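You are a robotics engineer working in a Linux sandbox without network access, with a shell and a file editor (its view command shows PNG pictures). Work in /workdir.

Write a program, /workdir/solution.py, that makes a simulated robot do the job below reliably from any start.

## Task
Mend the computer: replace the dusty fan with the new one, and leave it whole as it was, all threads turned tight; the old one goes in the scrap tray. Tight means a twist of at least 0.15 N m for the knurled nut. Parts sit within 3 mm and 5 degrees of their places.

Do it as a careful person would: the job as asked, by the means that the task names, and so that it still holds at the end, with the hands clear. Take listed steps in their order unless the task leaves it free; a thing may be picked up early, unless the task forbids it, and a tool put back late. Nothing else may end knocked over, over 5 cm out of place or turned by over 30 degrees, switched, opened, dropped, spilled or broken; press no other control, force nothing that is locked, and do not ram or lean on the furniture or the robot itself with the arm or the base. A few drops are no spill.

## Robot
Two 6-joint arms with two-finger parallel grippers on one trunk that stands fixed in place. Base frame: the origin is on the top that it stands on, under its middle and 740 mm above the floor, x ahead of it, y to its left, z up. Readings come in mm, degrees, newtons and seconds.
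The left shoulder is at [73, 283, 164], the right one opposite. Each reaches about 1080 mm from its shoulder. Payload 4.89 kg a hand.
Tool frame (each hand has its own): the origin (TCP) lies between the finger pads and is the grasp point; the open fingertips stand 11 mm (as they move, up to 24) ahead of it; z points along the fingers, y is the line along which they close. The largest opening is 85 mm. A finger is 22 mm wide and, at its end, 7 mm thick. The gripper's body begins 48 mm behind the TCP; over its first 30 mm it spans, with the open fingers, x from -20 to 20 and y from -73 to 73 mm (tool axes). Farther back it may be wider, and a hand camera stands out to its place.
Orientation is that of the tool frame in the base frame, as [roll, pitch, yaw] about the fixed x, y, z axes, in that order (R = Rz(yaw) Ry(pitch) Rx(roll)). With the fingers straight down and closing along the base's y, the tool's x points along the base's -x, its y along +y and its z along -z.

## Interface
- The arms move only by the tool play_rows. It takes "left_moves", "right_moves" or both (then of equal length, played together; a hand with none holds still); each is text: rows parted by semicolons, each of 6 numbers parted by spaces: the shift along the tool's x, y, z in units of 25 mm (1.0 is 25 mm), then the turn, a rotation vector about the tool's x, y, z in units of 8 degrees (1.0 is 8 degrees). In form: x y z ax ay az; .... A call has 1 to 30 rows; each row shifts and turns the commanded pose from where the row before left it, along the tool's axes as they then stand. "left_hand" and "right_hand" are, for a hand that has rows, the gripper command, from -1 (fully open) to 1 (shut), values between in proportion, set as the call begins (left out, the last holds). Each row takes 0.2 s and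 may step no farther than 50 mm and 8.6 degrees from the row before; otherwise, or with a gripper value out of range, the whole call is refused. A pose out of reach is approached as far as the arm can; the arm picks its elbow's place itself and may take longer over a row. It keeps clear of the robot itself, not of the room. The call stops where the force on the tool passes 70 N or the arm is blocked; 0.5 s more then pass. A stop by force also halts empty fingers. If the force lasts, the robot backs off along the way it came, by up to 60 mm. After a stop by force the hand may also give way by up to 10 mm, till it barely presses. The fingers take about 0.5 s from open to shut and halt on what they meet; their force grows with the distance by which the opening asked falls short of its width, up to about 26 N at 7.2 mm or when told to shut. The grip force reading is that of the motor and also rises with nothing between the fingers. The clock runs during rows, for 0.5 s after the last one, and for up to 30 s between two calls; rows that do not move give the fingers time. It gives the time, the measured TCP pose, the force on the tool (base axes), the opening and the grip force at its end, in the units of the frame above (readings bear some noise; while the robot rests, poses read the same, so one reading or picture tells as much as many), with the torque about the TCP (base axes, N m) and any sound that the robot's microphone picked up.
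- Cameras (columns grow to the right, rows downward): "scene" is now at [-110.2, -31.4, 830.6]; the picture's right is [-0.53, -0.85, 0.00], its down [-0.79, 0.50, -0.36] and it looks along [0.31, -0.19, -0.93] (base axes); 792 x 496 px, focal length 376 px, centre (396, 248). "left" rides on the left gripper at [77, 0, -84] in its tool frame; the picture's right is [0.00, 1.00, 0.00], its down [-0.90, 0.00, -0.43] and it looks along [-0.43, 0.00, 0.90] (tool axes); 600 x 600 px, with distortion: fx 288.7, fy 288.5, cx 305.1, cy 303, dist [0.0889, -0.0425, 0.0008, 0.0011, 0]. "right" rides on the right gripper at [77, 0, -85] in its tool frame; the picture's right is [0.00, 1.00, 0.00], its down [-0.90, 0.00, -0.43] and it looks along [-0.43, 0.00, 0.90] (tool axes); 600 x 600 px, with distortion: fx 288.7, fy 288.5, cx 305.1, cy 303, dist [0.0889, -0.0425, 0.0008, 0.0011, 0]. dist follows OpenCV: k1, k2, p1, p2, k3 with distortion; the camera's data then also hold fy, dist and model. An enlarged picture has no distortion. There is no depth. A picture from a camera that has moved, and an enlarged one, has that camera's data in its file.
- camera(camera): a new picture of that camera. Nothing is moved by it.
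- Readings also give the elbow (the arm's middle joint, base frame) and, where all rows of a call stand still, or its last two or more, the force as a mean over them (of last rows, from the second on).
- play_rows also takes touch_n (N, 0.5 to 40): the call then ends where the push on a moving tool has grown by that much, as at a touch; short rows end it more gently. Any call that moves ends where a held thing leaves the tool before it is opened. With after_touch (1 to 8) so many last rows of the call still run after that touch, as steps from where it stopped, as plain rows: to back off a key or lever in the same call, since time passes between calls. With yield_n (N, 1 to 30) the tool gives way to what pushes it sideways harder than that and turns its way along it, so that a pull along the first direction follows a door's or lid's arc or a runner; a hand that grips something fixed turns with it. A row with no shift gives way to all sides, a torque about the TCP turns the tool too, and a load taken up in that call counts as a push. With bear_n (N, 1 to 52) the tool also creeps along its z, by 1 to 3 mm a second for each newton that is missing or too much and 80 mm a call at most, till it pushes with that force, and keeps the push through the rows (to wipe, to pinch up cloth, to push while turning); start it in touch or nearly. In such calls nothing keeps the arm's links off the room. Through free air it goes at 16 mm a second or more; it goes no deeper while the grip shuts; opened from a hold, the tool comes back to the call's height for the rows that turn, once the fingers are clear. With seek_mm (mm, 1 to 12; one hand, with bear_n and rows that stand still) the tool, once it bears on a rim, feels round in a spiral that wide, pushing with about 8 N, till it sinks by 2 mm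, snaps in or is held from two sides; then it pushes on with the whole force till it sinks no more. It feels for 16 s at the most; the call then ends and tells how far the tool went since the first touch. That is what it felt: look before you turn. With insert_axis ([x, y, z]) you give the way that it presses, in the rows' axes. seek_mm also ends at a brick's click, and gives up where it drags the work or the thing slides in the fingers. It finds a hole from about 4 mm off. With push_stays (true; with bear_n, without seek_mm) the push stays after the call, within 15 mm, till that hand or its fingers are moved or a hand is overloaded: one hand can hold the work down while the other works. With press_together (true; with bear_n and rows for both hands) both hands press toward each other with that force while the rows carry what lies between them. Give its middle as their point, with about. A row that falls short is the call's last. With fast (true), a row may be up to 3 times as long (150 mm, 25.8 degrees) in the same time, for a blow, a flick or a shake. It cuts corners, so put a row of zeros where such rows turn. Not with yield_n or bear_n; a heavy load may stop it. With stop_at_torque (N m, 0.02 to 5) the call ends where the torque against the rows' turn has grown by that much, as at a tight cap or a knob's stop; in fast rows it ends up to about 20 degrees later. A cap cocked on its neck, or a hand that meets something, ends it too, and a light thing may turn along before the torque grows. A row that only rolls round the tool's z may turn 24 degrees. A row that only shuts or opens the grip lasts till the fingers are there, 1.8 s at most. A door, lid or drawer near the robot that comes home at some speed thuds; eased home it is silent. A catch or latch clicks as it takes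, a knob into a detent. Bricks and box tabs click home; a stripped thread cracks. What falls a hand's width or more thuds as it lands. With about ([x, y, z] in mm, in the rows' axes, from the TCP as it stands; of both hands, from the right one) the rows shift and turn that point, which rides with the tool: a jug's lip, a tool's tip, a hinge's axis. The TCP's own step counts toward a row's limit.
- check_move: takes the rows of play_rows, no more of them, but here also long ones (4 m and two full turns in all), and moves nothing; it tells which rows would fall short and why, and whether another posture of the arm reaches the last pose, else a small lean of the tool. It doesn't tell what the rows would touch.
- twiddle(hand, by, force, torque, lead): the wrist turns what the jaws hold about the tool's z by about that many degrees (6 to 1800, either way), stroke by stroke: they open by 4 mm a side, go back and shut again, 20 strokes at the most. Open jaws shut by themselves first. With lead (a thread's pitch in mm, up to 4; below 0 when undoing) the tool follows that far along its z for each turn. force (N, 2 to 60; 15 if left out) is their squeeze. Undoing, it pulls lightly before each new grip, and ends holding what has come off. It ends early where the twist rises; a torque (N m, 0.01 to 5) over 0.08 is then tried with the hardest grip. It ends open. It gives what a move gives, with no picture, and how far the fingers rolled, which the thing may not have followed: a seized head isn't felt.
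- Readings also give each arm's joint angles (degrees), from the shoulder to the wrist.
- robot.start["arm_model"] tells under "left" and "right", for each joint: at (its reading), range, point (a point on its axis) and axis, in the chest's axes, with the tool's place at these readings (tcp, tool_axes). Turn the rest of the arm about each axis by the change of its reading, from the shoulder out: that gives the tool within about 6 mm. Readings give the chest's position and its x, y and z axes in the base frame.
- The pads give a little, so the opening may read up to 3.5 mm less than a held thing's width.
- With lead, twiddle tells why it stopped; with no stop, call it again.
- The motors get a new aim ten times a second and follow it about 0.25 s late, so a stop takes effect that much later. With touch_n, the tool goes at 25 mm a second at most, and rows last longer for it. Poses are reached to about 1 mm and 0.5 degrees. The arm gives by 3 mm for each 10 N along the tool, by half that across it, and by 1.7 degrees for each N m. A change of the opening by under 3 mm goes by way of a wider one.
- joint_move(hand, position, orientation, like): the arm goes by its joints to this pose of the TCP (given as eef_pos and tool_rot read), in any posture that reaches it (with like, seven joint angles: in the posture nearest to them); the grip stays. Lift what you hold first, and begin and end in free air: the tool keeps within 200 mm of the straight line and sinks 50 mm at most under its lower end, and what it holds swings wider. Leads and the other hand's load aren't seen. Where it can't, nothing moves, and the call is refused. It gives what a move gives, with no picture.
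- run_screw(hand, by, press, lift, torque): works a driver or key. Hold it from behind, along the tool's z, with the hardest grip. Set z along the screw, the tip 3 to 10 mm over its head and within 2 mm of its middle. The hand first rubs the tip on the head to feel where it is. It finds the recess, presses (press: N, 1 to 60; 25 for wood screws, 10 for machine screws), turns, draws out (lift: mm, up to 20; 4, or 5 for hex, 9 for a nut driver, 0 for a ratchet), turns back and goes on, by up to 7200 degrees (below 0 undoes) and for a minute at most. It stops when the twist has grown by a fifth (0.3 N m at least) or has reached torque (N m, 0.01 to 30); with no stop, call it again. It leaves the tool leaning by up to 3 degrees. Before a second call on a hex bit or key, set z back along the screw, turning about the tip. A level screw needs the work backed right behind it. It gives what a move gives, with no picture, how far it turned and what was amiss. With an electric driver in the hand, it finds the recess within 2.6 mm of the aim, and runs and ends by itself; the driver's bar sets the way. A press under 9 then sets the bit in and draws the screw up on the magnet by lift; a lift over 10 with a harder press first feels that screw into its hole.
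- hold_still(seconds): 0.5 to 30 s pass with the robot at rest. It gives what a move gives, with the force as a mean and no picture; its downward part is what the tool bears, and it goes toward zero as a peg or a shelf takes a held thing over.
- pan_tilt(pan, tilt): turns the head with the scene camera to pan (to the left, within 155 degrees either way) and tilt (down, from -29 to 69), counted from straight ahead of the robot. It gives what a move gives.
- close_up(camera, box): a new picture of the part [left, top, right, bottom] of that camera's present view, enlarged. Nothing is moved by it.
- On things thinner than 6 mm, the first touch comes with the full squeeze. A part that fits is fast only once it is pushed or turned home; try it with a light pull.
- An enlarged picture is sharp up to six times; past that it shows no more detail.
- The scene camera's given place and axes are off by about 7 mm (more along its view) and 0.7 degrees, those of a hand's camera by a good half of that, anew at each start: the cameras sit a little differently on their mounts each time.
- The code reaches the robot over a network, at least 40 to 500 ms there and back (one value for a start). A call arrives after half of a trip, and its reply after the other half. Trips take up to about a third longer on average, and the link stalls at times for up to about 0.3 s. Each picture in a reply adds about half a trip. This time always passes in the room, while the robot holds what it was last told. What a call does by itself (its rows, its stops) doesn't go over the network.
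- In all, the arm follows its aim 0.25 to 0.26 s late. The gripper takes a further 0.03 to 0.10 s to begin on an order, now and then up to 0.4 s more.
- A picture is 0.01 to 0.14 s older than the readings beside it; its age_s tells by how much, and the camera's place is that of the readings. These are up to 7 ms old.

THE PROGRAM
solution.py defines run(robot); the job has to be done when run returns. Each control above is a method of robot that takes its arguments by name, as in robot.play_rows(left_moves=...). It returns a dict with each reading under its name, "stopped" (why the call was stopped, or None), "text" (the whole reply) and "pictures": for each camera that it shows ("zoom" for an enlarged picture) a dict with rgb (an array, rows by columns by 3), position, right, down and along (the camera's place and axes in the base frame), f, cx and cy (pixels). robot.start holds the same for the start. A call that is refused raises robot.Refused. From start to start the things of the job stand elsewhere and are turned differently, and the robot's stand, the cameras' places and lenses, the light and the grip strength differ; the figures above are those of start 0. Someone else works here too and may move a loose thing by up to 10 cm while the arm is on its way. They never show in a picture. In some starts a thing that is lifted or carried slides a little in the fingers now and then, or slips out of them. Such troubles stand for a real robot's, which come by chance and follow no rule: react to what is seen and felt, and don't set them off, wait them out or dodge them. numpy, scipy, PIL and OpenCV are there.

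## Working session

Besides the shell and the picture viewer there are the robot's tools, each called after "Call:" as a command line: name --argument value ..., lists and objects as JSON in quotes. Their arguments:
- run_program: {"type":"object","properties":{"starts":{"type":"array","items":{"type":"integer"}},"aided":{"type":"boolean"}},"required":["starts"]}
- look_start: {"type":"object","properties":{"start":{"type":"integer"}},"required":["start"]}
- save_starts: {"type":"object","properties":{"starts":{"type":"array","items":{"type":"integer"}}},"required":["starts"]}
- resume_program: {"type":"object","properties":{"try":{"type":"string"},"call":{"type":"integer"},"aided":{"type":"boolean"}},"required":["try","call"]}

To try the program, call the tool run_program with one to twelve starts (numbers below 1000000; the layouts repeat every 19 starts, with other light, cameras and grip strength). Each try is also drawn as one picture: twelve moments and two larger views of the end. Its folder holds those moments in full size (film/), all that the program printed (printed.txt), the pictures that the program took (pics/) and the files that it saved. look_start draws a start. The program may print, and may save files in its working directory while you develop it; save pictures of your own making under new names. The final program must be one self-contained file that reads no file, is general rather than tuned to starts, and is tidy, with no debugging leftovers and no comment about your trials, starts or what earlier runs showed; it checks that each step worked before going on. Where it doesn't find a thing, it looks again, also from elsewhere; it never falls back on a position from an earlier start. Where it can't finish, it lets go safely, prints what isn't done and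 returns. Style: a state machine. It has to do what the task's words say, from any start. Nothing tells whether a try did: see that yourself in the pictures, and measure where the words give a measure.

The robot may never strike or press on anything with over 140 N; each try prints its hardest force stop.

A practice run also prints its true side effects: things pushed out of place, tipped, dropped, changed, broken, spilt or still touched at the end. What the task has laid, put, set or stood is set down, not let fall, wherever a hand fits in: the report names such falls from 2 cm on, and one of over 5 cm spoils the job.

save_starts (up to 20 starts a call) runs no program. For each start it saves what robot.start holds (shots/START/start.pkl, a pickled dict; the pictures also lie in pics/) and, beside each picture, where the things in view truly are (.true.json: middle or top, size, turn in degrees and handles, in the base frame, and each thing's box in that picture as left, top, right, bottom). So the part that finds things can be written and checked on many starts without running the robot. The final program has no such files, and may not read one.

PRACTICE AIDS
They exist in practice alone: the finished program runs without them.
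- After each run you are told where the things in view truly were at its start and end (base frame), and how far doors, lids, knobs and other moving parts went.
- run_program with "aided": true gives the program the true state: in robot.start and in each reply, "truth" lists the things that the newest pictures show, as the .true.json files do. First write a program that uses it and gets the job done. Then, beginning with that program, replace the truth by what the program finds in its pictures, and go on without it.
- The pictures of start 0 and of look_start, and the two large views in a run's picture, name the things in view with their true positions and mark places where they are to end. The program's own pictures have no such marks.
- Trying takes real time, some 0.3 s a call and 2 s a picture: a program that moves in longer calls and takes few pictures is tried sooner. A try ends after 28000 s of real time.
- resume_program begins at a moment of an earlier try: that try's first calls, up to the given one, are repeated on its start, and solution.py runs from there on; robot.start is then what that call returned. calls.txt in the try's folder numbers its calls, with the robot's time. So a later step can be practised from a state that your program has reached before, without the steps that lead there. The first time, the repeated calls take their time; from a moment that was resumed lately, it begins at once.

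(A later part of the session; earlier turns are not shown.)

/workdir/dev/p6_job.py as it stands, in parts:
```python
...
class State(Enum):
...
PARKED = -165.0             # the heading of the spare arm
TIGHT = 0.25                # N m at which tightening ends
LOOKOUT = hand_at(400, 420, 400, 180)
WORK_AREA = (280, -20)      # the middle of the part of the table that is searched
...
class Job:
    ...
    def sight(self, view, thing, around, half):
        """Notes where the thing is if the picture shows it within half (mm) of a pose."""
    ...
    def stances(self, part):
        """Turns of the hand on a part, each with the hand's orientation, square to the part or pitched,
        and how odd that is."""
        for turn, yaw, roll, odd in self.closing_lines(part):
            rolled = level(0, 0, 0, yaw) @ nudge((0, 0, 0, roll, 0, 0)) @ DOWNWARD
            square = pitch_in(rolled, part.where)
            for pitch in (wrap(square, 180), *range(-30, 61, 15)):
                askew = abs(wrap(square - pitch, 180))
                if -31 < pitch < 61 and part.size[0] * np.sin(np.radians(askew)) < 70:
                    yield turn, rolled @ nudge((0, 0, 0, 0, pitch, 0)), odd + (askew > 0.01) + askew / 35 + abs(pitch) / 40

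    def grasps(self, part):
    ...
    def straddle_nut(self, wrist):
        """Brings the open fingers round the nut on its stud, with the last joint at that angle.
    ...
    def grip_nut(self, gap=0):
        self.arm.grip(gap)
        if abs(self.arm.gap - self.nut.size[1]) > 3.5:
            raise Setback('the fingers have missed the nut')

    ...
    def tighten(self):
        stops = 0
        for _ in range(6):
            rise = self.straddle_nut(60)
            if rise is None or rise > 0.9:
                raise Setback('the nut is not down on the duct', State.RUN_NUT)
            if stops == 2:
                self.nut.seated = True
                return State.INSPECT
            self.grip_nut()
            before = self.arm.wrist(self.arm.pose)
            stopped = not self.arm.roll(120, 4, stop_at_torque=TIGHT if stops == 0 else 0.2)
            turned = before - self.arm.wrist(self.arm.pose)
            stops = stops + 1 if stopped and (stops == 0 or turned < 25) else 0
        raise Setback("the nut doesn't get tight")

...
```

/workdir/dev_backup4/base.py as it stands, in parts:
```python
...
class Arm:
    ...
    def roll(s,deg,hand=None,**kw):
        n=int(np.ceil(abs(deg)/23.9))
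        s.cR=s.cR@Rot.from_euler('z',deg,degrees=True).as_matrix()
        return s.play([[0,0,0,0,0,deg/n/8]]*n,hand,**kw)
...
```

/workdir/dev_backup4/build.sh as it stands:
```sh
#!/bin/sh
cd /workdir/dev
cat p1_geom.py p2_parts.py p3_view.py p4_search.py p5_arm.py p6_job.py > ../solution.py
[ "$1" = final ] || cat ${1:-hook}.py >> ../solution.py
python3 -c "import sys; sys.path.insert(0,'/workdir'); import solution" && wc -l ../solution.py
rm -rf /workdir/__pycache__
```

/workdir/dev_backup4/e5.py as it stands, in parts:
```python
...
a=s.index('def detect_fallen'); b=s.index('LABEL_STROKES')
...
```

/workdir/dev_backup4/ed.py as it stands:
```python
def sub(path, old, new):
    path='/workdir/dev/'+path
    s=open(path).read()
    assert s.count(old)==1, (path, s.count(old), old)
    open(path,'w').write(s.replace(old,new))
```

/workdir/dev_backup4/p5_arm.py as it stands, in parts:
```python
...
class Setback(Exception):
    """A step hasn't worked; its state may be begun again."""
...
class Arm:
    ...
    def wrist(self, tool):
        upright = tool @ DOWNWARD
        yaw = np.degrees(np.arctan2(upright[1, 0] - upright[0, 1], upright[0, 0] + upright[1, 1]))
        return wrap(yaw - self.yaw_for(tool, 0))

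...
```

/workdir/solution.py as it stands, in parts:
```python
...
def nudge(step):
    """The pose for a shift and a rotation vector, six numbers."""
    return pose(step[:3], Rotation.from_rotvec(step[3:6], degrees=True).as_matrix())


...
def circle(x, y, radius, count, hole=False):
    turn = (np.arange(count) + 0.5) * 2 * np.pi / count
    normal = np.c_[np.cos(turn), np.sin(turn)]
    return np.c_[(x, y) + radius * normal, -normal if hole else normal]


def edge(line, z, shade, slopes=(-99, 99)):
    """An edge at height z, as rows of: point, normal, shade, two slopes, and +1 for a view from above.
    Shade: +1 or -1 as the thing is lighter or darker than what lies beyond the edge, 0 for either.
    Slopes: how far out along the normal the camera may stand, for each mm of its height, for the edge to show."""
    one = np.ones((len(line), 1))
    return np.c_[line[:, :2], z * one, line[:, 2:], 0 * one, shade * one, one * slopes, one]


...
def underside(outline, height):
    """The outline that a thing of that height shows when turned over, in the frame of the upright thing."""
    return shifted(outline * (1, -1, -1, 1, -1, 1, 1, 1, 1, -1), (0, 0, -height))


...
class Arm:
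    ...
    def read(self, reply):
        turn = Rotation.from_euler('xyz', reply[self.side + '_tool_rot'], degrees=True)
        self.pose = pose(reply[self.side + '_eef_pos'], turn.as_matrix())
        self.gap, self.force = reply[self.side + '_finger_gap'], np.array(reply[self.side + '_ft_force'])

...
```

```bash
cd /workdir/dev; cp -r /workdir/dev /workdir/dev_backup5; python3 - <<'E'
from ed import sub
sub('p6_job.py', '''        stops = 0
        for _ in range(6):
            rise = self.straddle_nut(60)
            if rise is None or rise > 0.9:
                raise Setback('the nut is not down on the duct', State.RUN_NUT)
            if stops == 2:
                self.nut.seated = True
                return State.INSPECT
            self.grip_nut()
            before = self.arm.wrist(self.arm.pose)
            stopped = not self.arm.roll(120, 4, stop_at_torque=TIGHT if stops == 0 else 0.2)
            turned = before - self.arm.wrist(self.arm.pose)
            stops = stops + 1 if stopped and (stops == 0 or turned < 25) else 0
''', '''        """Turns the nut to a stop, and on from fresh grips till it has stood firm twice running."""
        arm, stopped, firm = self.arm, False, 0
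        for stroke in range(12):
            rise = self.straddle_nut(60)
            if rise is None or rise > 0.9:
                raise Setback('the nut is not down on the duct', State.RUN_NUT)
            if firm == 2:
                self.nut.seated = True
                return State.INSPECT
            self.grip_nut()
            before = arm.wrist(arm.pose)
            stopped = not arm.roll(120, 4, stop_at_torque=FIRM if stopped or stroke > 5 else TIGHT)
            firm = firm + 1 if stopped and before - arm.wrist(arm.pose) < 20 else 0
''')
sub('p6_job.py', '''TIGHT = 0.25                # N m at which tightening ends
''', '''TIGHT = 0.25                # N m at which tightening stops
FIRM = 0.2                  # N m that the tightened nut has to withstand
''')
E
cat p1_geom.py p2_parts.py p3_view.py
```

```text
"""Replaces the computer's dusty fan with the new one.

The right arm is swung out of the way and the left one does the job: nut off, duct off, old fan
into the tray, new fan on its pins, duct on, nut on and tight. Things are found by fitting their
outlines to pictures, and every step is checked by sight or touch before the next begins.
"""
from dataclasses import dataclass
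from enum import Enum
from typing import Callable

import cv2
import numpy as np
from scipy.optimize import least_squares
from scipy.spatial.transform import Rotation


# ---------------------------------------------------------------- poses (4 x 4, mm and degrees)

def pose(position=(0, 0, 0), rotation=np.eye(3)):
    t = np.eye(4)
    t[:3, :3], t[:3, 3] = rotation, position
    return t


def level(x, y, z, yaw=0.0):
    return pose((x, y, z), Rotation.from_euler('z', yaw, degrees=True).as_matrix())


def nudge(step):
    """The pose for a shift and a rotation vector, six numbers."""
    return pose(step[:3], Rotation.from_rotvec(step[3:6], degrees=True).as_matrix())


def difference(a, b):
    """The six numbers that nudge pose a to pose b."""
    t = np.linalg.inv(a) @ b
    return np.r_[t[:3, 3], Rotation.from_matrix(t[:3, :3]).as_rotvec(degrees=True)]


def raised(t, by):
    return pose((0, 0, by)) @ t


def place(t, points):
    return np.asarray(points, float) @ t[:3, :3].T + t[:3, 3]


def unit(vectors):
    return vectors / np.linalg.norm(vectors, axis=-1, keepdims=True)


def yaw_of(t):
    return float(np.degrees(np.arctan2(t[1, 0], t[0, 0])))


def tilt_of(t):
    return float(np.degrees(np.arccos(np.clip(t[2, 2], -1, 1))))


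def levelled(t):
    return level(*t[:3, 3], yaw_of(t))


def apart(a, b):
    """The level distance between two poses."""
    return float(np.hypot(*(a[:2, 3] - b[:2, 3])))


def wrap(angle, period=360.0):
    return (angle + period / 2) % period - period / 2


def corners(x, y, z):
    return np.array([(a, b, c) for a in x for b in y for c in z], float)


def outside(points, x, y, length, width):
    """The level distance of points from a rectangle; below 0 inside."""
    beyond = np.abs(points[..., :2] - (x, y)) - (length / 2, width / 2)
    return np.linalg.norm(np.maximum(beyond, 0), axis=-1) + np.minimum(beyond.max(-1), 0)


# ---------------------------------------------------------------- outlines of things

def rectangle(x, y, length, width, pitch=3.0, margin=1.0):
    """Points along a rectangle, each with its outward normal."""
    rows = []
    for side in (-1, 1):
        for s in np.linspace(-1, 1, max(2, round(length / pitch))) * (length / 2 - margin):
            rows.append((x + s, y + side * width / 2, 0, side))
        for s in np.linspace(-1, 1, max(2, round(width / pitch))) * (width / 2 - margin):
            rows.append((x + side * length / 2, y + s, side, 0))
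    return np.array(rows)


def circle(x, y, radius, count, hole=False):
    turn = (np.arange(count) + 0.5) * 2 * np.pi / count
    normal = np.c_[np.cos(turn), np.sin(turn)]
    return np.c_[(x, y) + radius * normal, -normal if hole else normal]


def edge(line, z, shade, slopes=(-99, 99)):
    """An edge at height z, as rows of: point, normal, shade, two slopes, and +1 for a view from above.
    Shade: +1 or -1 as the thing is lighter or darker than what lies beyond the edge, 0 for either.
    Slopes: how far out along the normal the camera may stand, for each mm of its height, for the edge to show."""
    one = np.ones((len(line), 1))
    return np.c_[line[:, :2], z * one, line[:, 2:], 0 * one, shade * one, one * slopes, one]


def silhouette(line, top, bottom, shade):
    """A wall shows its upper edge where it faces away, its lower one where it faces the camera."""
    return np.vstack([edge(line, top, shade, (-99, 0)), edge(line, bottom, shade, (0, 99))])


def shifted(outline, by):
    return outline + np.r_[by, np.zeros(7)]


def underside(outline, height):
    """The outline that a thing of that height shows when turned over, in the frame of the upright thing."""
    return shifted(outline * (1, -1, -1, 1, -1, 1, 1, 1, 1, -1), (0, 0, -height))


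# ---------------------------------------------------------------- the things of the job
# Each thing's frame has its origin in the middle of its top face. The computer's frame is that
# of the seated duct, with x pointing from the fan to the stud.

FAN_X, STUD_X = -27.55, 32.4


def computer_outline():
    rim_inside = rectangle(2.4, 17.9, 174.5, 144.5, 6, 2) * (1, 1, -1, -1)
    return np.vstack(
        [edge(rectangle(2.4, 17.9, 179.6, 149.6, 6, 2), -19.6, 0, (-99, 0)), edge(rim_inside, -19.6, 1),
         edge(rectangle(-32.5, 61, 67.6, 27.7, 5, 1.5), -27.15, 0, (-99, 0)),
         edge(circle(-67.2, -36.8, 9.55, 14), -28.9, 1)]
        + [edge(rectangle(44.4 + 22 * k, 78.9, 15.55, 19.8, 4, 1.5), -20.3, 1) for k in (-1, 0, 1)]
        + [edge(circle(77.2, -26.05 + 11 * k, 3.8, 8), -23.6, 1) for k in (-1, 0, 1)]
        + [edge(rectangle(-56.5 + 16 * k, 61, 11.1, 14.1, 4, 1.5), -26.2, -1, (-99, 0.1)) for k in range(4)])


def duct_outline():
    rim = rectangle(0, 0, 112.6, 56.6, 3, 1.5)
    return np.vstack([edge(rim, 0, 1, (-99, 0)), edge(rim, 0, 0, (0.15, 99)),
                      edge(rim[rim[:, 2] < 0.5], -13.6, 1, (0.1, 99)),
                      silhouette(circle(FAN_X, 0, 21.9, 48, hole=True), 0, -2.3, 1),
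                      silhouette(circle(STUD_X, 0, 3.2, 12, hole=True), 0, -2.3, 0)])


def nut_outline():
    rim, boss, hole = circle(0, 0, 12.25, 48), circle(0, 0, 7.4, 24), circle(0, 0, 2.9, 20, hole=True)
    top = [silhouette(rim, -1, -7.9, 0), edge(circle(0, 0, 11.4, 24), 0, 0, (0.15, 99)), edge(hole, 0, 1),
           edge(boss, -14, 0, (1.1, 99))]
    bottom = [silhouette(rim, -6.1, -13, 0), edge(boss, 0, 0), edge(hole, 0, 0)]
    return np.vstack(top + [underside(np.vstack(bottom), 14)])


def fan_outline(shade):
    rim = rectangle(0, 0, 50, 50, 2.5)
    frame = [silhouette(rim, 0, -15, shade), edge(rim, 0, 0, (0.12, 99)), edge(circle(0, 0, 22.9, 24, hole=True), 0, 1)]
    frame += [edge(circle(x, y, 2.2, 6, hole=True), 0, 1) for x in (-20, 20) for y in (-20, 20)]
    struts = np.r_[rectangle(0, 0, 46, 3.2, 2.5), rectangle(0, 0, 3.2, 46, 2.5)]
    struts = struts[np.abs(np.hypot(*struts[:, :2].T) - 16) < 5.5]
    return np.vstack(frame + [edge(circle(0, 0, 8.9, 32), 0, 1), underside(np.vstack(frame + [edge(struts, 0, 1)]), 15)])


def tray_outline():
    return np.vstack([edge(rectangle(0, 0, 119.3, 98.3, 4, 12), -0.6, -1, (-99, 0)),
                      edge(rectangle(0, 0, 114, 96.2, 6, 12) * (1, 1, -1, -1), -0.5, 1, (-99, 0)),
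                      edge(rectangle(0, 0, 118, 96, 12, 12), -25, -1, (0.1, 99))])


def walls(x, y, length, width, top):
    return (*((x + side * (length - 3) / 2, y, 3, width, top) for side in (-1, 1)),
            *((x, y + side * (width - 3) / 2, length, 3, top) for side in (-1, 1)))


COMPUTER_BLOCKS = (*walls(2.4, 17.9, 180, 150, -19.6), (2.4, 17.9, 180, 150, -32), (-32.5, 61, 68, 28, -26),
                   (44.4, 78.9, 60, 20, -20.3), (77.2, -26, 8, 30, -23.6), (FAN_X, 0, 54, 54, -18),
                   (FAN_X, 0, 44, 44, -8), (STUD_X, 0, 46, 52, -5), (STUD_X, 0, 6, 6, 11))


def ring(radius, z=0.0):
    return edge(circle(0, 0, radius, 24), z, 0)[:, :3]


def tint(view, where, points):
    """The colour at points of a thing, as parts of red, green and blue that add up to 1."""
    colour = view.colour(place(where, points)) + 10
    return colour / colour.sum()


def looks_like_duct(view, where):
    return np.ptp(tint(view, where, corners((2, 10, 50), (-22, -12, 12, 22), (0,)))) < 0.12


def looks_like_nut(view, where):
    rgb, clear = view.sample(place(where, np.r_[ring(5.5, -2), ring(9, -2)])[None])
    dark, light = np.percentile(rgb[clear].mean(1), (15, 85)) if clear.any() else (0, 255)
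    return light < 2.2 * dark + 40 and np.ptp(tint(view, where, ring(8, -2))) < 0.2


def hub_blueness(view, where):
    """How blue a fan's hub looks, and whether that is the side with the label."""
    labelled = place(np.linalg.inv(where), view.camera[:3, 3])[2] > 0
    red, _, blue = tint(view, where, ring(6, 0 if labelled else -15))
    return blue - red, labelled


def looks_like_new_fan(view, where):
    blueness, labelled = hub_blueness(view, where)
    return blueness > 0.08 if labelled else -0.06 < blueness < 0.08


def looks_like_dusty_fan(view, where):
    return hub_blueness(view, where)[0] < 0.08


def looks_like_tray(view, where):
    red, green, blue = tint(view, where, edge(rectangle(0, 0, 112, 92, 6, 12), -2, 0)[:, :3])
    return red > max(green, blue) + 0.05


def looks_like_computer(view, where):
    red, green, _ = tint(view, where, corners(range(-60, 70, 8), (-44, -38, 36, 42), (-32,)))
    return green > red - 0.04


@dataclass(eq=False)
class Thing:
    name: str
    outline: np.ndarray
    looks_right: Callable
    size: tuple                 # length, width and height
    period: float               # the turn after which its outline repeats; 0 for a round thing
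    middle: tuple = (0, 0, 0)   # of the top of its box, in its frame
    stands: float = 0           # the height of its frame over the table, if it is never lifted
    grip_height: float = 0      # of the TCP over its top
    open_gap: float = 0         # of the fingers as they come down round it
    seat: np.ndarray = None     # its pose in the computer's frame
    entry: float = 0            # how far over its seat it can first touch
    blocks: tuple = ()          # its solid parts: x, y, length, width and top; its box if none are given
    least_share: float = 0.62   # of its outline that has to lie on edges for it to count as seen
    rolls: int = 180            # how far it may turn over as it falls
    seated: bool = False
    fallen: bool = False        # whether it may lean or lie on something
    where: np.ndarray = None    # its pose when last seen

    def box(self, where, margin=0.0):
        length, width, height = self.size
        return place(where, self.middle + corners(np.array((-1, 1)) * (length / 2 + margin),
                                                  np.array((-1, 1)) * (width / 2 + margin), (-height, 0)))

    def distance(self, points):
        """The level distance of points from its box; below 0 inside."""
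        return outside(place(np.linalg.inv(self.where), points), *self.middle[:2], *self.size[:2])

    def clearance(self, where, points, margin, slope):
        """How far points stay over slopes that fall away from a margin round its solid parts."""
        to_level = np.linalg.inv(levelled(where))
        local, box = place(to_level, points), self.box(to_level @ where)
        return min((local[:, 2] - top + slope * np.maximum(outside(local, *block) - margin, 0)).min()
                   for *block, top in self.blocks or [(*box.mean(0)[:2], *np.ptp(box, axis=0)[:2], box[:, 2].max())])


# ---------------------------------------------------------------- pictures

def camera_pose(picture):
    axes = np.column_stack([picture['right'], picture['down'], picture['along']])
    return pose(picture['position'], Rotation.from_matrix(axes).as_matrix())


class View:
    """A picture with the pose of its camera and, for a hand's camera, that of the hand."""

    def __init__(self, picture, tool=None, mount=None):
        self.picture, self.tool = picture, tool
        self.camera = camera_pose(picture) if tool is None else tool @ mount
        self.image = cv2.GaussianBlur(picture['rgb'].astype(np.float32), (0, 0), 0.8)
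        self.white = np.percentile(self.image[::4, ::4], 95)
        self.clear = np.ones(self.image.shape[:2], np.uint8)

    def project(self, points, camera=None):
        camera = self.camera if camera is None else camera
        local = (np.asarray(points, float) - camera[:3, 3]) @ camera[:3, :3]
        depth = np.maximum(local[..., 2], 1.0)
        x, y = np.clip(local[..., 0] / depth, -1.4, 1.4), np.clip(local[..., 1] / depth, -1.4, 1.4)
        pic = self.picture
        if pic.get('dist') is not None:
            k1, k2, p1, p2, k3 = pic['dist']
            r2 = np.minimum(x * x + y * y, 2.2)
            gain = 1 + r2 * (k1 + r2 * (k2 + r2 * k3))
            x, y = (x * gain + 2 * p1 * x * y + p2 * (r2 + 2 * x * x),
                    y * gain + 2 * p2 * x * y + p1 * (r2 + 2 * y * y))
        return np.stack([pic['cx'] - 0.5 + pic['f'] * x, pic['cy'] - 0.5 + pic.get('fy', pic['f']) * y], -1)

    def pixel_mm(self, point):
        """The width of a pixel at that point."""
        return float(np.linalg.norm(point - self.camera[:3, 3]) / self.picture['f'])

    def hide(self, points):
        """Leaves out the part of the picture that the body with these corners covers."""
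        hull = cv2.convexHull(self.project(points).round().astype(np.int32))
        cv2.fillConvexPoly(self.clear, hull, 0)

    def sample(self, points):
        """Colours at a two-dimensional array of points, and which of them are in plain view."""
        if not len(points):
            return np.zeros(points.shape, np.float32), np.zeros(points.shape[:2], bool)
        at = self.project(points).astype(np.float32)
        return (cv2.remap(self.image, at, None, cv2.INTER_LINEAR, borderMode=cv2.BORDER_REPLICATE),
                cv2.remap(self.clear, at, None, cv2.INTER_NEAREST) > 0)

    def colour(self, points):
        """The median colour of those points that are in view."""
        rgb, clear = self.sample(points[None])
        return np.median(rgb[clear], axis=0) if clear.any() else np.full(3, np.nan)

    def plan(self, frame, half, step):
        """The frame's xy plane as seen from straight above: columns along x, rows along y."""
        count = np.round(np.broadcast_to(half, 2) / step).astype(int)
        x, y = np.meshgrid(*(np.arange(-n, n + 1) * step for n in count))
        return self.sample(place(frame, np.stack([x, y, 0 * x], -1)))


def showing(outline, where, view):
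    """Those points of an outline whose edges face the camera in the right way."""
    toward = place(np.linalg.inv(where), view.camera[:3, 3]) - outline[:, :3]
    height = toward[:, 2] * outline[:, 9]
    slope = (toward * outline[:, 3:6]).sum(1) / np.maximum(height, 1)
    return outline[(height > 0) & (slope > outline[:, 7]) & (slope <= outline[:, 8])]


def seen_edges(outline, where, view):
    """The points that show, with their places, their edges' directions, and their normals square to the line of sight."""
    points = showing(outline, where, view)
    at, along = place(where, points[:, :3]), np.cross(points[:, 3:6], (0, 0, 1)) @ where[:3, :3].T * points[:, 9:]
    normal = np.cross(unit(view.camera[:3, 3] - at), along)
    broadside = np.linalg.norm(normal, axis=1) > 0.35
    return points[broadside], at[broadside], along[broadside], unit(normal[broadside])


class Matches:
    """The edges that a picture shows within reach (mm) of an outline's points."""

    def __init__(self, view, outline, where, reach):
        points, at, along, normal = seen_edges(outline, where, view)
        pixel = view.pixel_mm(where[:3, 3])
        step = max(0.5 * pixel, reach / 20)
        count = max(4, int(np.ceil(reach / step)))
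        across = np.arange(-count - 1, count + 2) * step
        line = at[:, None] + across[:, None] * normal[:, None]
        samples = [view.sample(line + shift * along[:, None]) for shift in (-0.4, 0, 0.4)]
        rgb = np.mean([colours for colours, _ in samples], axis=0)
        clear = samples[1][1][:, count - 3:count + 6].all(1)

        fall = (rgb[:, :-2] - rgb[:, 2:]) * pixel / step
        shade = points[:, 6:7]
        strength = np.where(shade == 0, np.sqrt((fall ** 2).mean(2)), shade * fall.mean(2))
        contrast = strength / (rgb[:, 1:-1].mean(2) + 25)
        peak = (strength[:, 1:-1] >= strength[:, :-2]) & (strength[:, 1:-1] > strength[:, 2:])
        merit = (peak & samples[1][1][:, 2:-2]) * np.sqrt(np.maximum(contrast[:, 1:-1], 0))
        best = (merit * np.exp(-(across[2:-2] / (count * step)) ** 2)).argmax(1)
        row = np.arange(len(points))
        found = clear & (merit[row, best] > np.sqrt(LEAST_CONTRAST))
        a, b, c = (strength[row, best + k] for k in range(3))
        offset = across[best + 2] + step * 0.5 * (a - c) / np.minimum(a - 2 * b + c, -1e-6)

        self.view, self.in_view, self.pixel = view, int(clear.sum()), pixel
        on_edge = (at + offset[:, None] * normal)[found]
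        self.points, self.seen = points[found], view.project(on_edge)
        self.across = pixel * unit(view.project(on_edge + along[found]) - self.seen)[:, ::-1] * (1, -1)

    def misses(self, where, camera=None):
        """How far (mm) each point lies off its edge with the thing at that pose."""
        at = self.view.project(place(where, self.points[:, :3]), camera)
        return ((at - self.seen) * self.across).sum(1)


LEAST_CONTRAST = 0.035


def softened(misses, scale):
    """Residuals whose squares grow only slowly past the scale, so that stray edges count little."""
    return np.sign(misses) * np.sqrt(np.log1p((misses / scale) ** 2))


def fit(views, outline, guess, spread, reaches=(3.0, 1.5, 0.8)):
    """Moves an outline onto the edges in pictures; spread is the guess's doubt on each of six axes.
    Gives the pose, the share of the points in view that lie on an edge, and their number."""
    step, spread = np.zeros(6), np.asarray(spread, float)

    def misses(step):
        where = guess @ nudge(step)
        return np.concatenate([m.misses(where) for m in matches])

    for reach in reaches:
        matches = [Matches(view, outline, guess @ nudge(step), reach) for view in views]
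        in_view, pixel = sum(m.in_view for m in matches), max(m.pixel for m in matches)
        if sum(len(m.points) for m in matches) < 8:
            return guess, 0.0, in_view
        scale = max(reach / 4, 0.5 * pixel)
        step = least_squares(lambda s: np.r_[softened(misses(s), scale), s / spread], step,
                             method='lm', max_nfev=80).x
    slack = max(0.45 if len(views) == 1 else 0.8, 0.7 * pixel)
    return guess @ nudge(step), (np.abs(misses(step)) < slack).sum() / in_view, in_view
```

```bash
cd /workdir/dev; cat p4_search.py; awk 'length > 120 {print FILENAME": "FNR": "length}' p[1-6]_*.py; python3 -m pyflakes --version 2>&1 | head -1
```

```text
def edge_fields(view, frame, half, step):
    """Over a plane: the direction in which it gets lighter, and the doubled direction of its edges."""
    fine = int(np.clip(np.ceil(step / view.pixel_mm(frame[:3, 3]) / 1.5), 1, 4))
    rgb, clear = view.plan(frame, half, step / fine)
    rgb = np.log(cv2.blur(rgb, (fine | 1, fine | 1))[::fine, ::fine] + 20)
    clear = cv2.erode(clear[::fine, ::fine].astype(np.uint8), np.ones((3, 3), np.uint8))
    gx, gy = cv2.Sobel(rgb, cv2.CV_32F, 1, 0, scale=1 / 8), cv2.Sobel(rgb, cv2.CV_32F, 0, 1, scale=1 / 8)
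    lx, ly = gx.mean(2), gy.mean(2)
    light = clear / (np.hypot(lx, ly) + 0.05)
    either = clear / ((gx ** 2 + gy ** 2).mean(2) + 0.05 ** 2)
    fields = lx * light, ly * light, (gx ** 2 - gy ** 2).mean(2) * either, 2 * (gx * gy).mean(2) * either
    return [cv2.GaussianBlur(field, (0, 0), 0.5) for field in fields]


def sweep(view, outline, around, half, turn, step, count=4):
    """Where an outline matches the picture best, as scores with poses: in the xy plane of a pose,
    within half (mm) of it and turn (degrees) to either side."""
    radius = np.hypot(outline[:, 0], outline[:, 1]).max()
    cells, margin = int(np.ceil(half / step)), int(np.ceil(radius / step)) + 1
    size, fields = 2 * cells + 1, {}
    best, best_yaw = np.full((size, size), -1, np.float32), np.zeros((size, size))
    stride = max(1, round(len(outline) / 220))
    steps = int(np.ceil(np.radians(turn) * radius / (1.6 * step)))
    for yaw in np.linspace(-turn, turn, 2 * steps + 1):
        spin = level(0, 0, 0, yaw)
        points = showing(outline[::stride], around @ spin, view)
        (nx, ny, _), shade = place(spin, points[:, 3:6]).T, points[:, 6]
        doubled = np.c_[nx * nx - ny * ny, 2 * nx * ny]
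        doubled -= doubled[shade == 0].sum(0) / max(1, (shade == 0).sum())    # so that stripes match nothing
        weights = np.where(shade[:, None], -shade[:, None] * np.c_[nx, ny], doubled)
        score = np.zeros((size, size), np.float32)
        for at, (wa, wb), first in zip(place(spin, points[:, :3]).tolist(), weights.tolist(), 2 * (shade == 0)):
            height = 3 * round(at[2] / 3)
            if height not in fields:
                fields[height] = edge_fields(view, around @ pose((0, 0, height)), (cells + margin) * step, step)
            u, v = margin + round(at[0] / step), margin + round(at[1] / step)
            a, b = (field[v:v + size, u:u + size] for field in fields[height][first:first + 2])
            score += cv2.addWeighted(a, wa, b, wb, 0)
        score /= max(1, len(points))
        best_yaw[score > best] = yaw
        best = np.maximum(best, score)
    found = []
    for _ in range(count):
        v, u = np.unravel_index(best.argmax(), best.shape)
        if best[v, u] < 0.1:
            break
        found.append((best[v, u], around @ level((u - cells) * step, (v - cells) * step, 0, best_yaw[v, u])))
        cv2.circle(best, (int(u), int(v)), int(np.ceil(8 / step)), -1, -1)
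    return found


# How far a guess may be off: along and about a thing's x, y and z.
STANDING = (4, 4, 0.3, 0.03, 0.03, 4)
LYING = (4, 4, 4, 0.03, 0.03, 4)
HELD = (3, 0.3, 2, 0.2, 3, 0.7)
FREE = (6, 6, 6, 3, 3, 4)
FALLEN = (8, 8, 10, 8, 8, 8)


def track(view, thing, guess, spread, reaches=(3.0, 1.5, 0.8)):
    """The pose of a thing that lies close to a guess, or None if it isn't there."""
    where, share, in_view = max((fit([view], thing.outline, guess, spread, steps) for steps in (reaches, reaches[-2:])),
                                key=lambda result: result[1])
    enough = in_view > 0.25 * len(showing(thing.outline, where, view))
    return where if enough and share > thing.least_share and thing.looks_right(view, where) else None


def detect(view, thing, around, half, spread, turn=180.0):
    """The pose of a thing that lies within half (mm) of a pose, or None if it isn't there."""
    step = float(np.clip(thing.size[0] / 50, 1.2, 2.5) * np.clip(half / 200, 1, 1.3))
    step = max(step, 0.8 * view.pixel_mm(around[:3, 3]))
    for _, guess in sweep(view, thing.outline, around, half, min(turn, thing.period / 2), step):
        where = track(view, thing, guess, spread, (2 * step + 1, 3.0, 1.5, 0.8))
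        if where is not None:
            return where
    return None


def facing(view, point):
    """A frame at that point whose z points at the camera."""
    z = unit(view.camera[:3, 3] - point)
    y = unit(np.cross(z, view.camera[:3, 0]))
    return pose(point, np.column_stack([np.cross(y, z), y, z]))


def attitudes(thing):
    """Poses of a thing round its middle that turn each side of it that may lie uppermost toward z."""
    for polar in range(0, thing.rolls + 1, 18):
        count = max(1, round(thing.period * np.sin(np.radians(polar)) / 22))
        for azimuth in np.arange(count) * thing.period / count:
            yield nudge((0, 0, 0, 0, polar, 0)) @ level(0, 0, thing.size[2] / 2, azimuth)


def flattened(outline, screen, attitude, view):
    """An outline as the camera sees it, drawn on a screen that faces the camera."""
    points, at, _, normal = seen_edges(outline, screen @ attitude, view)
    at, distance = place(np.linalg.inv(screen), at), np.linalg.norm(view.camera[:3, 3] - screen[:3, 3])
    line = np.c_[at[:, :2] * distance / (distance - at[:, 2:]), unit(normal @ screen[:3, :2])]
    return edge(line, 0, points[:, 6:7])


def guesses_anyhow(view, thing, around, half):
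    """The likeliest poses of a thing that may lie any way up, within half (mm) of a pose and about its height."""
    step, eye, hits = float(np.clip(thing.size[0] / 36, 1.2, 3)), view.camera[:3, 3], []
    for nearer in (-25, 0, 25):
        screen = facing(view, around[:3, 3]) @ pose((0, 0, nearer))
        for attitude in attitudes(thing):
            flat = flattened(thing.outline, screen, attitude, view)
            for score, hit in sweep(view, flat[::len(flat) // 90 + 1], screen, half, 180, step):
                spin = level(0, 0, 0, yaw_of(np.linalg.inv(screen) @ hit))
                hits.append((score, unit(hit[:3, 3] - eye), facing(view, hit[:3, 3]) @ spin @ attitude))
    chosen = []
    for _, ray, guess in sorted(hits, key=lambda hit: -hit[0]):
        crowd = [other for at, other in chosen if np.linalg.norm(ray - at) * np.linalg.norm(guess[:3, 3] - eye) < 15]
        alike = sum(guess[:3, 2] @ other[:3, 2] > 0.98 for other in crowd)
        if len(chosen) < 36 and len(crowd) < 14 and alike < 2 and thing.looks_right(view, guess):
            chosen.append((ray, guess))
    return [guess for _, guess in chosen]


def ranked(views, thing, guesses, spread, reaches):
    """The poses that guesses lead to in pictures, each with how well it fits, the best first."""
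    results = []
    for guess in guesses:
        where, share, in_view = fit(views, thing.outline, guess, spread, reaches)
        right = any(thing.looks_right(view, where) for view in views)
        results.append((right * share * min(1, in_view / 60) ** 0.5, where))
    return sorted(results, key=lambda result: -result[0])


def fallen_by_outline(views, thing, around, half):
    """From pictures taken from several sides: the pose of a thing that may lie any way up, or None."""
    best = (0.72, None)
    for view in views:
        singles = ranked([view], thing, guesses_anyhow(view, thing, around, half), FALLEN, (4.0, 2.0, 0.8))
        results = ranked(views, thing, [where for _, where in singles[:6]], FALLEN, (6.0, 3.0, 1.5))
        best = max([best] + results, key=lambda result: result[0])
        if best[0] > 0.88:
            break
    return best[1]


def black_spots(views, around, half):
    """Where pictures from several sides agree on something black of the nut's size: scores with points."""
    step, rim, heights = 2, 8, np.arange(-30, 50, 4)
    scores = []
    for z in heights:
        plans = []
        for view in views:
            rgb, clear = view.plan(raised(around, z), half + rim * step, step)
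            doubt = np.maximum(rgb.max(2) / view.white, np.ptp(rgb, axis=2) / (rgb.max(2) + 10))
            plans.append(clear * np.clip((0.34 - doubt) / 0.08, -1, 1))
        near, wide = (cv2.GaussianBlur(np.mean(plans, axis=0), (0, 0), size / step) for size in (5, 12))
        scores.append((near - 0.7 * wide)[rim:-rim, rim:-rim])
    best, height = np.max(scores, axis=0), heights[np.argmax(scores, axis=0)]
    for _ in range(3):
        v, u = np.unravel_index(best.argmax(), best.shape)
        if best[v, u] > 0.5:
            yield best[v, u], place(around, (u * step - half, v * step - half, height[v, u] - 2))
        cv2.circle(best, (int(u), int(v)), 24 // step, -1, -1)


def tumbled(thing, middle):
    """Poses of a round thing about its middle, tipped by all angles and to all sides."""
    return [pose(middle) @ nudge((0, 0, 0, *angle * axis, 0)) @ pose((0, 0, thing.size[2] / 2))
            for angle in range(0, 181, 15)
            for axis in circle(0, 0, 1, max(1, round(24 * np.sin(np.radians(angle)))))[:, 2:]]


def guesses_near(views, thing, middle):
    """The poses of a round thing, any way up and close to a point, that match several pictures best."""
    half, step, hits = 40, 0.8, []
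    shifts = corners(*(np.arange(-most, most + 1, 1.2) for most in (7.2, 7.2, 12)))
    screens = [facing(view, middle) for view in views]
    fields = [edge_fields(view, screen, half, step)[2:] for view, screen in zip(views, screens)]
    for guess in tumbled(thing, middle):
        score, count = 0, 0
        for view, screen, (a, b) in zip(views, screens, fields):
            flat = flattened(thing.outline, screen, np.linalg.inv(screen) @ guess, view)
            u, v = ((flat[:, :2] + (shifts @ screen[:3, :2])[:, None] + half) / step).round().astype(int).T
            nx, ny = flat[:, 3:5].T
            score, count = score + (nx * nx - ny * ny) @ a[v, u] + (2 * nx * ny) @ b[v, u], count + len(flat)
        hits.append((score.max() / count, pose(shifts[score.argmax()]) @ guess))
    return [guess for _, guess in sorted(hits, key=lambda hit: -hit[0])[:14]]


def fallen_by_colour(views, thing, around, half):
    """The same for the nut, whose outline alone is too small to be told from the parts on the board."""
    best = (1.02, None)
    for blackness, middle in black_spots(views, around, half):
        merit, where = ranked(views, thing, guesses_near(views, thing, middle), (2, 2, 2, 6, 6, 6), (2.0, 1.5))[0]
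        best = max(best, (merit + blackness / 2, where), key=lambda result: result[0])
        if merit > 0.78:
            break
    return best[1]


LABEL_STROKES = ([(-4.3, 0.9), (-3.4, 1.4), (-3.4, -1.4)], [(-4.3, -1.4), (-2.6, -1.4)],
                 [(-2.0, 0.8), (-1.6, 1.35), (-0.8, 1.35), (-0.4, 0.7), (-2.0, -1.4), (-0.3, -1.4)],
                 [(1.9, 1.5), (3.1, -1.5), (4.3, 1.5)])


def read_label(view, where):
    """A fan's pose, turned by the quarter turns that make its '12 V' read along its x."""
    drawn = np.zeros((101, 101), np.uint8)
    cv2.polylines(drawn, [np.round(np.array(line) * 10 + 50).astype(np.int32) for line in LABEL_STROKES],
                  False, 255, 5)
    drawn = cv2.GaussianBlur(drawn.astype(np.float32), (0, 0), 2.5)

    def likeness(candidate):
        seen = view.plan(candidate, 5.6, 0.1)[0].min(2)
        return cv2.matchTemplate(seen, drawn, cv2.TM_CCOEFF_NORMED).max()

    return max((where @ level(0, 0, 0, turn) for turn in (0, 90, 180, 270)), key=likeness)


def solve_mount(sightings, mount, where):
    """From edges of one thing in several pictures: the camera's pose on the hand, and the thing's pose."""
    doubt = np.array((4, 4, 4, 0.5, 0.5, 0.5, 30, 30, 8, 0.2, 0.2, 10))

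    def residuals(x, scale):
        thing, camera = where @ nudge(x[6:]), mount @ nudge(x[:6])
        misses = np.concatenate([m.misses(thing, m.view.tool @ camera) for m in sightings])
        return np.r_[softened(misses, scale) * max(scale, 1), x / doubt]

    x = np.zeros(12)
    for scale in (4, 0.3):
        x = least_squares(residuals, x, args=(scale,), method='lm').x
    return mount @ nudge(x[:6]), where @ nudge(x[6:])
p2_parts.py: 43: 121
p3_view.py: 72: 122
p6_job.py: 328: 123
python3.13: No module named pyflakes
```

```bash
cd /workdir/dev; python3 - <<'E'
from ed import sub
sub('p2_parts.py', '''    return np.vstack(frame + [edge(circle(0, 0, 8.9, 32), 0, 1), underside(np.vstack(frame + [edge(struts, 0, 1)]), 15)])
''', '''    top, bottom = frame + [edge(circle(0, 0, 8.9, 32), 0, 1)], frame + [edge(struts, 0, 1)]
    return np.vstack(top + [underside(np.vstack(bottom), 15)])
''')
sub('p3_view.py', '''"""The points that show, with their places, their edges' directions, and their normals square to the line of sight."""''',
    '''"""The points that show, with their places, their edges' directions and their normals as the camera sees them."""''')
sub('p3_view.py', '''LEAST_CONTRAST = 0.035


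''', '')
sub('p3_view.py', '''# ---------------------------------------------------------------- pictures

''', '''# ---------------------------------------------------------------- pictures

LEAST_CONTRAST = 0.035      # of an edge that counts


''')
sub('p6_job.py', '''                    yield turn, rolled @ nudge((0, 0, 0, 0, pitch, 0)), odd + (askew > 0.01) + askew / 35 + abs(pitch) / 40
''', '''                    odder = odd + (askew > 0.01) + askew / 35 + abs(pitch) / 40
                    yield turn, rolled @ nudge((0, 0, 0, 0, pitch, 0)), odder
''')
E
cd /workdir; dev/build.sh final; awk 'length > 120 {print FNR": "length}' solution.py; python3 - <<'E'
import ast, collections, re
src = open('/workdir/solution.py').read(); t = ast.parse(src)
names = collections.Counter()
for n in ast.walk(t):
    if isinstance(n, ast.Name) and isinstance(n.ctx, ast.Load): names[n.id] += 1
    if isinstance(n, ast.Attribute) and isinstance(n.ctx, ast.Load): names[n.attr] += 1
for n in ast.walk(t):
    if isinstance(n, (ast.FunctionDef, ast.ClassDef)) and not names[n.name]: print('unused def', n.name)
    if isinstance(n, ast.Attribute) and isinstance(n.ctx, ast.Store) and not names[n.attr]: print('unused attr', n.attr)
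    if isinstance(n, ast.Name) and isinstance(n.ctx, ast.Store) and not names[n.id] and n.id != '_': print('unused name', n.id)
for f in ast.walk(t):
    if isinstance(f, ast.FunctionDef):
        loads = {n.id for n in ast.walk(f) if isinstance(n, ast.Name) and isinstance(n.ctx, ast.Load)}
        stores = {n.id for n in ast.walk(f) if isinstance(n, ast.Name) and isinstance(n.ctx, ast.Store)} | {a.arg for a in f.args.args}
        u = stores - loads - {'_', 'self'}
        if u: print(f.name, 'unused locals', u)
print(re.findall(r'.*(?:truth|open\(|pickle|start \d|trial|debug).*', src))
E
tail -5 solution.py
```

```text
1598 ../solution.py
unused def run
unused def __init__
unused def __init__
unused def __init__
unused def __init__
unused def survey
unused def calibrate
unused def unscrew
unused def stow_nut
unused def stow_duct
unused def scrap_fan
unused def fit_fan
unused def fit_duct
unused def fit_nut
unused def run_nut
unused def tighten
unused def inspect
[]
            print(f'While drawing back: {trouble.args[0]}.')


def run(robot):
    Job(robot).work()
```

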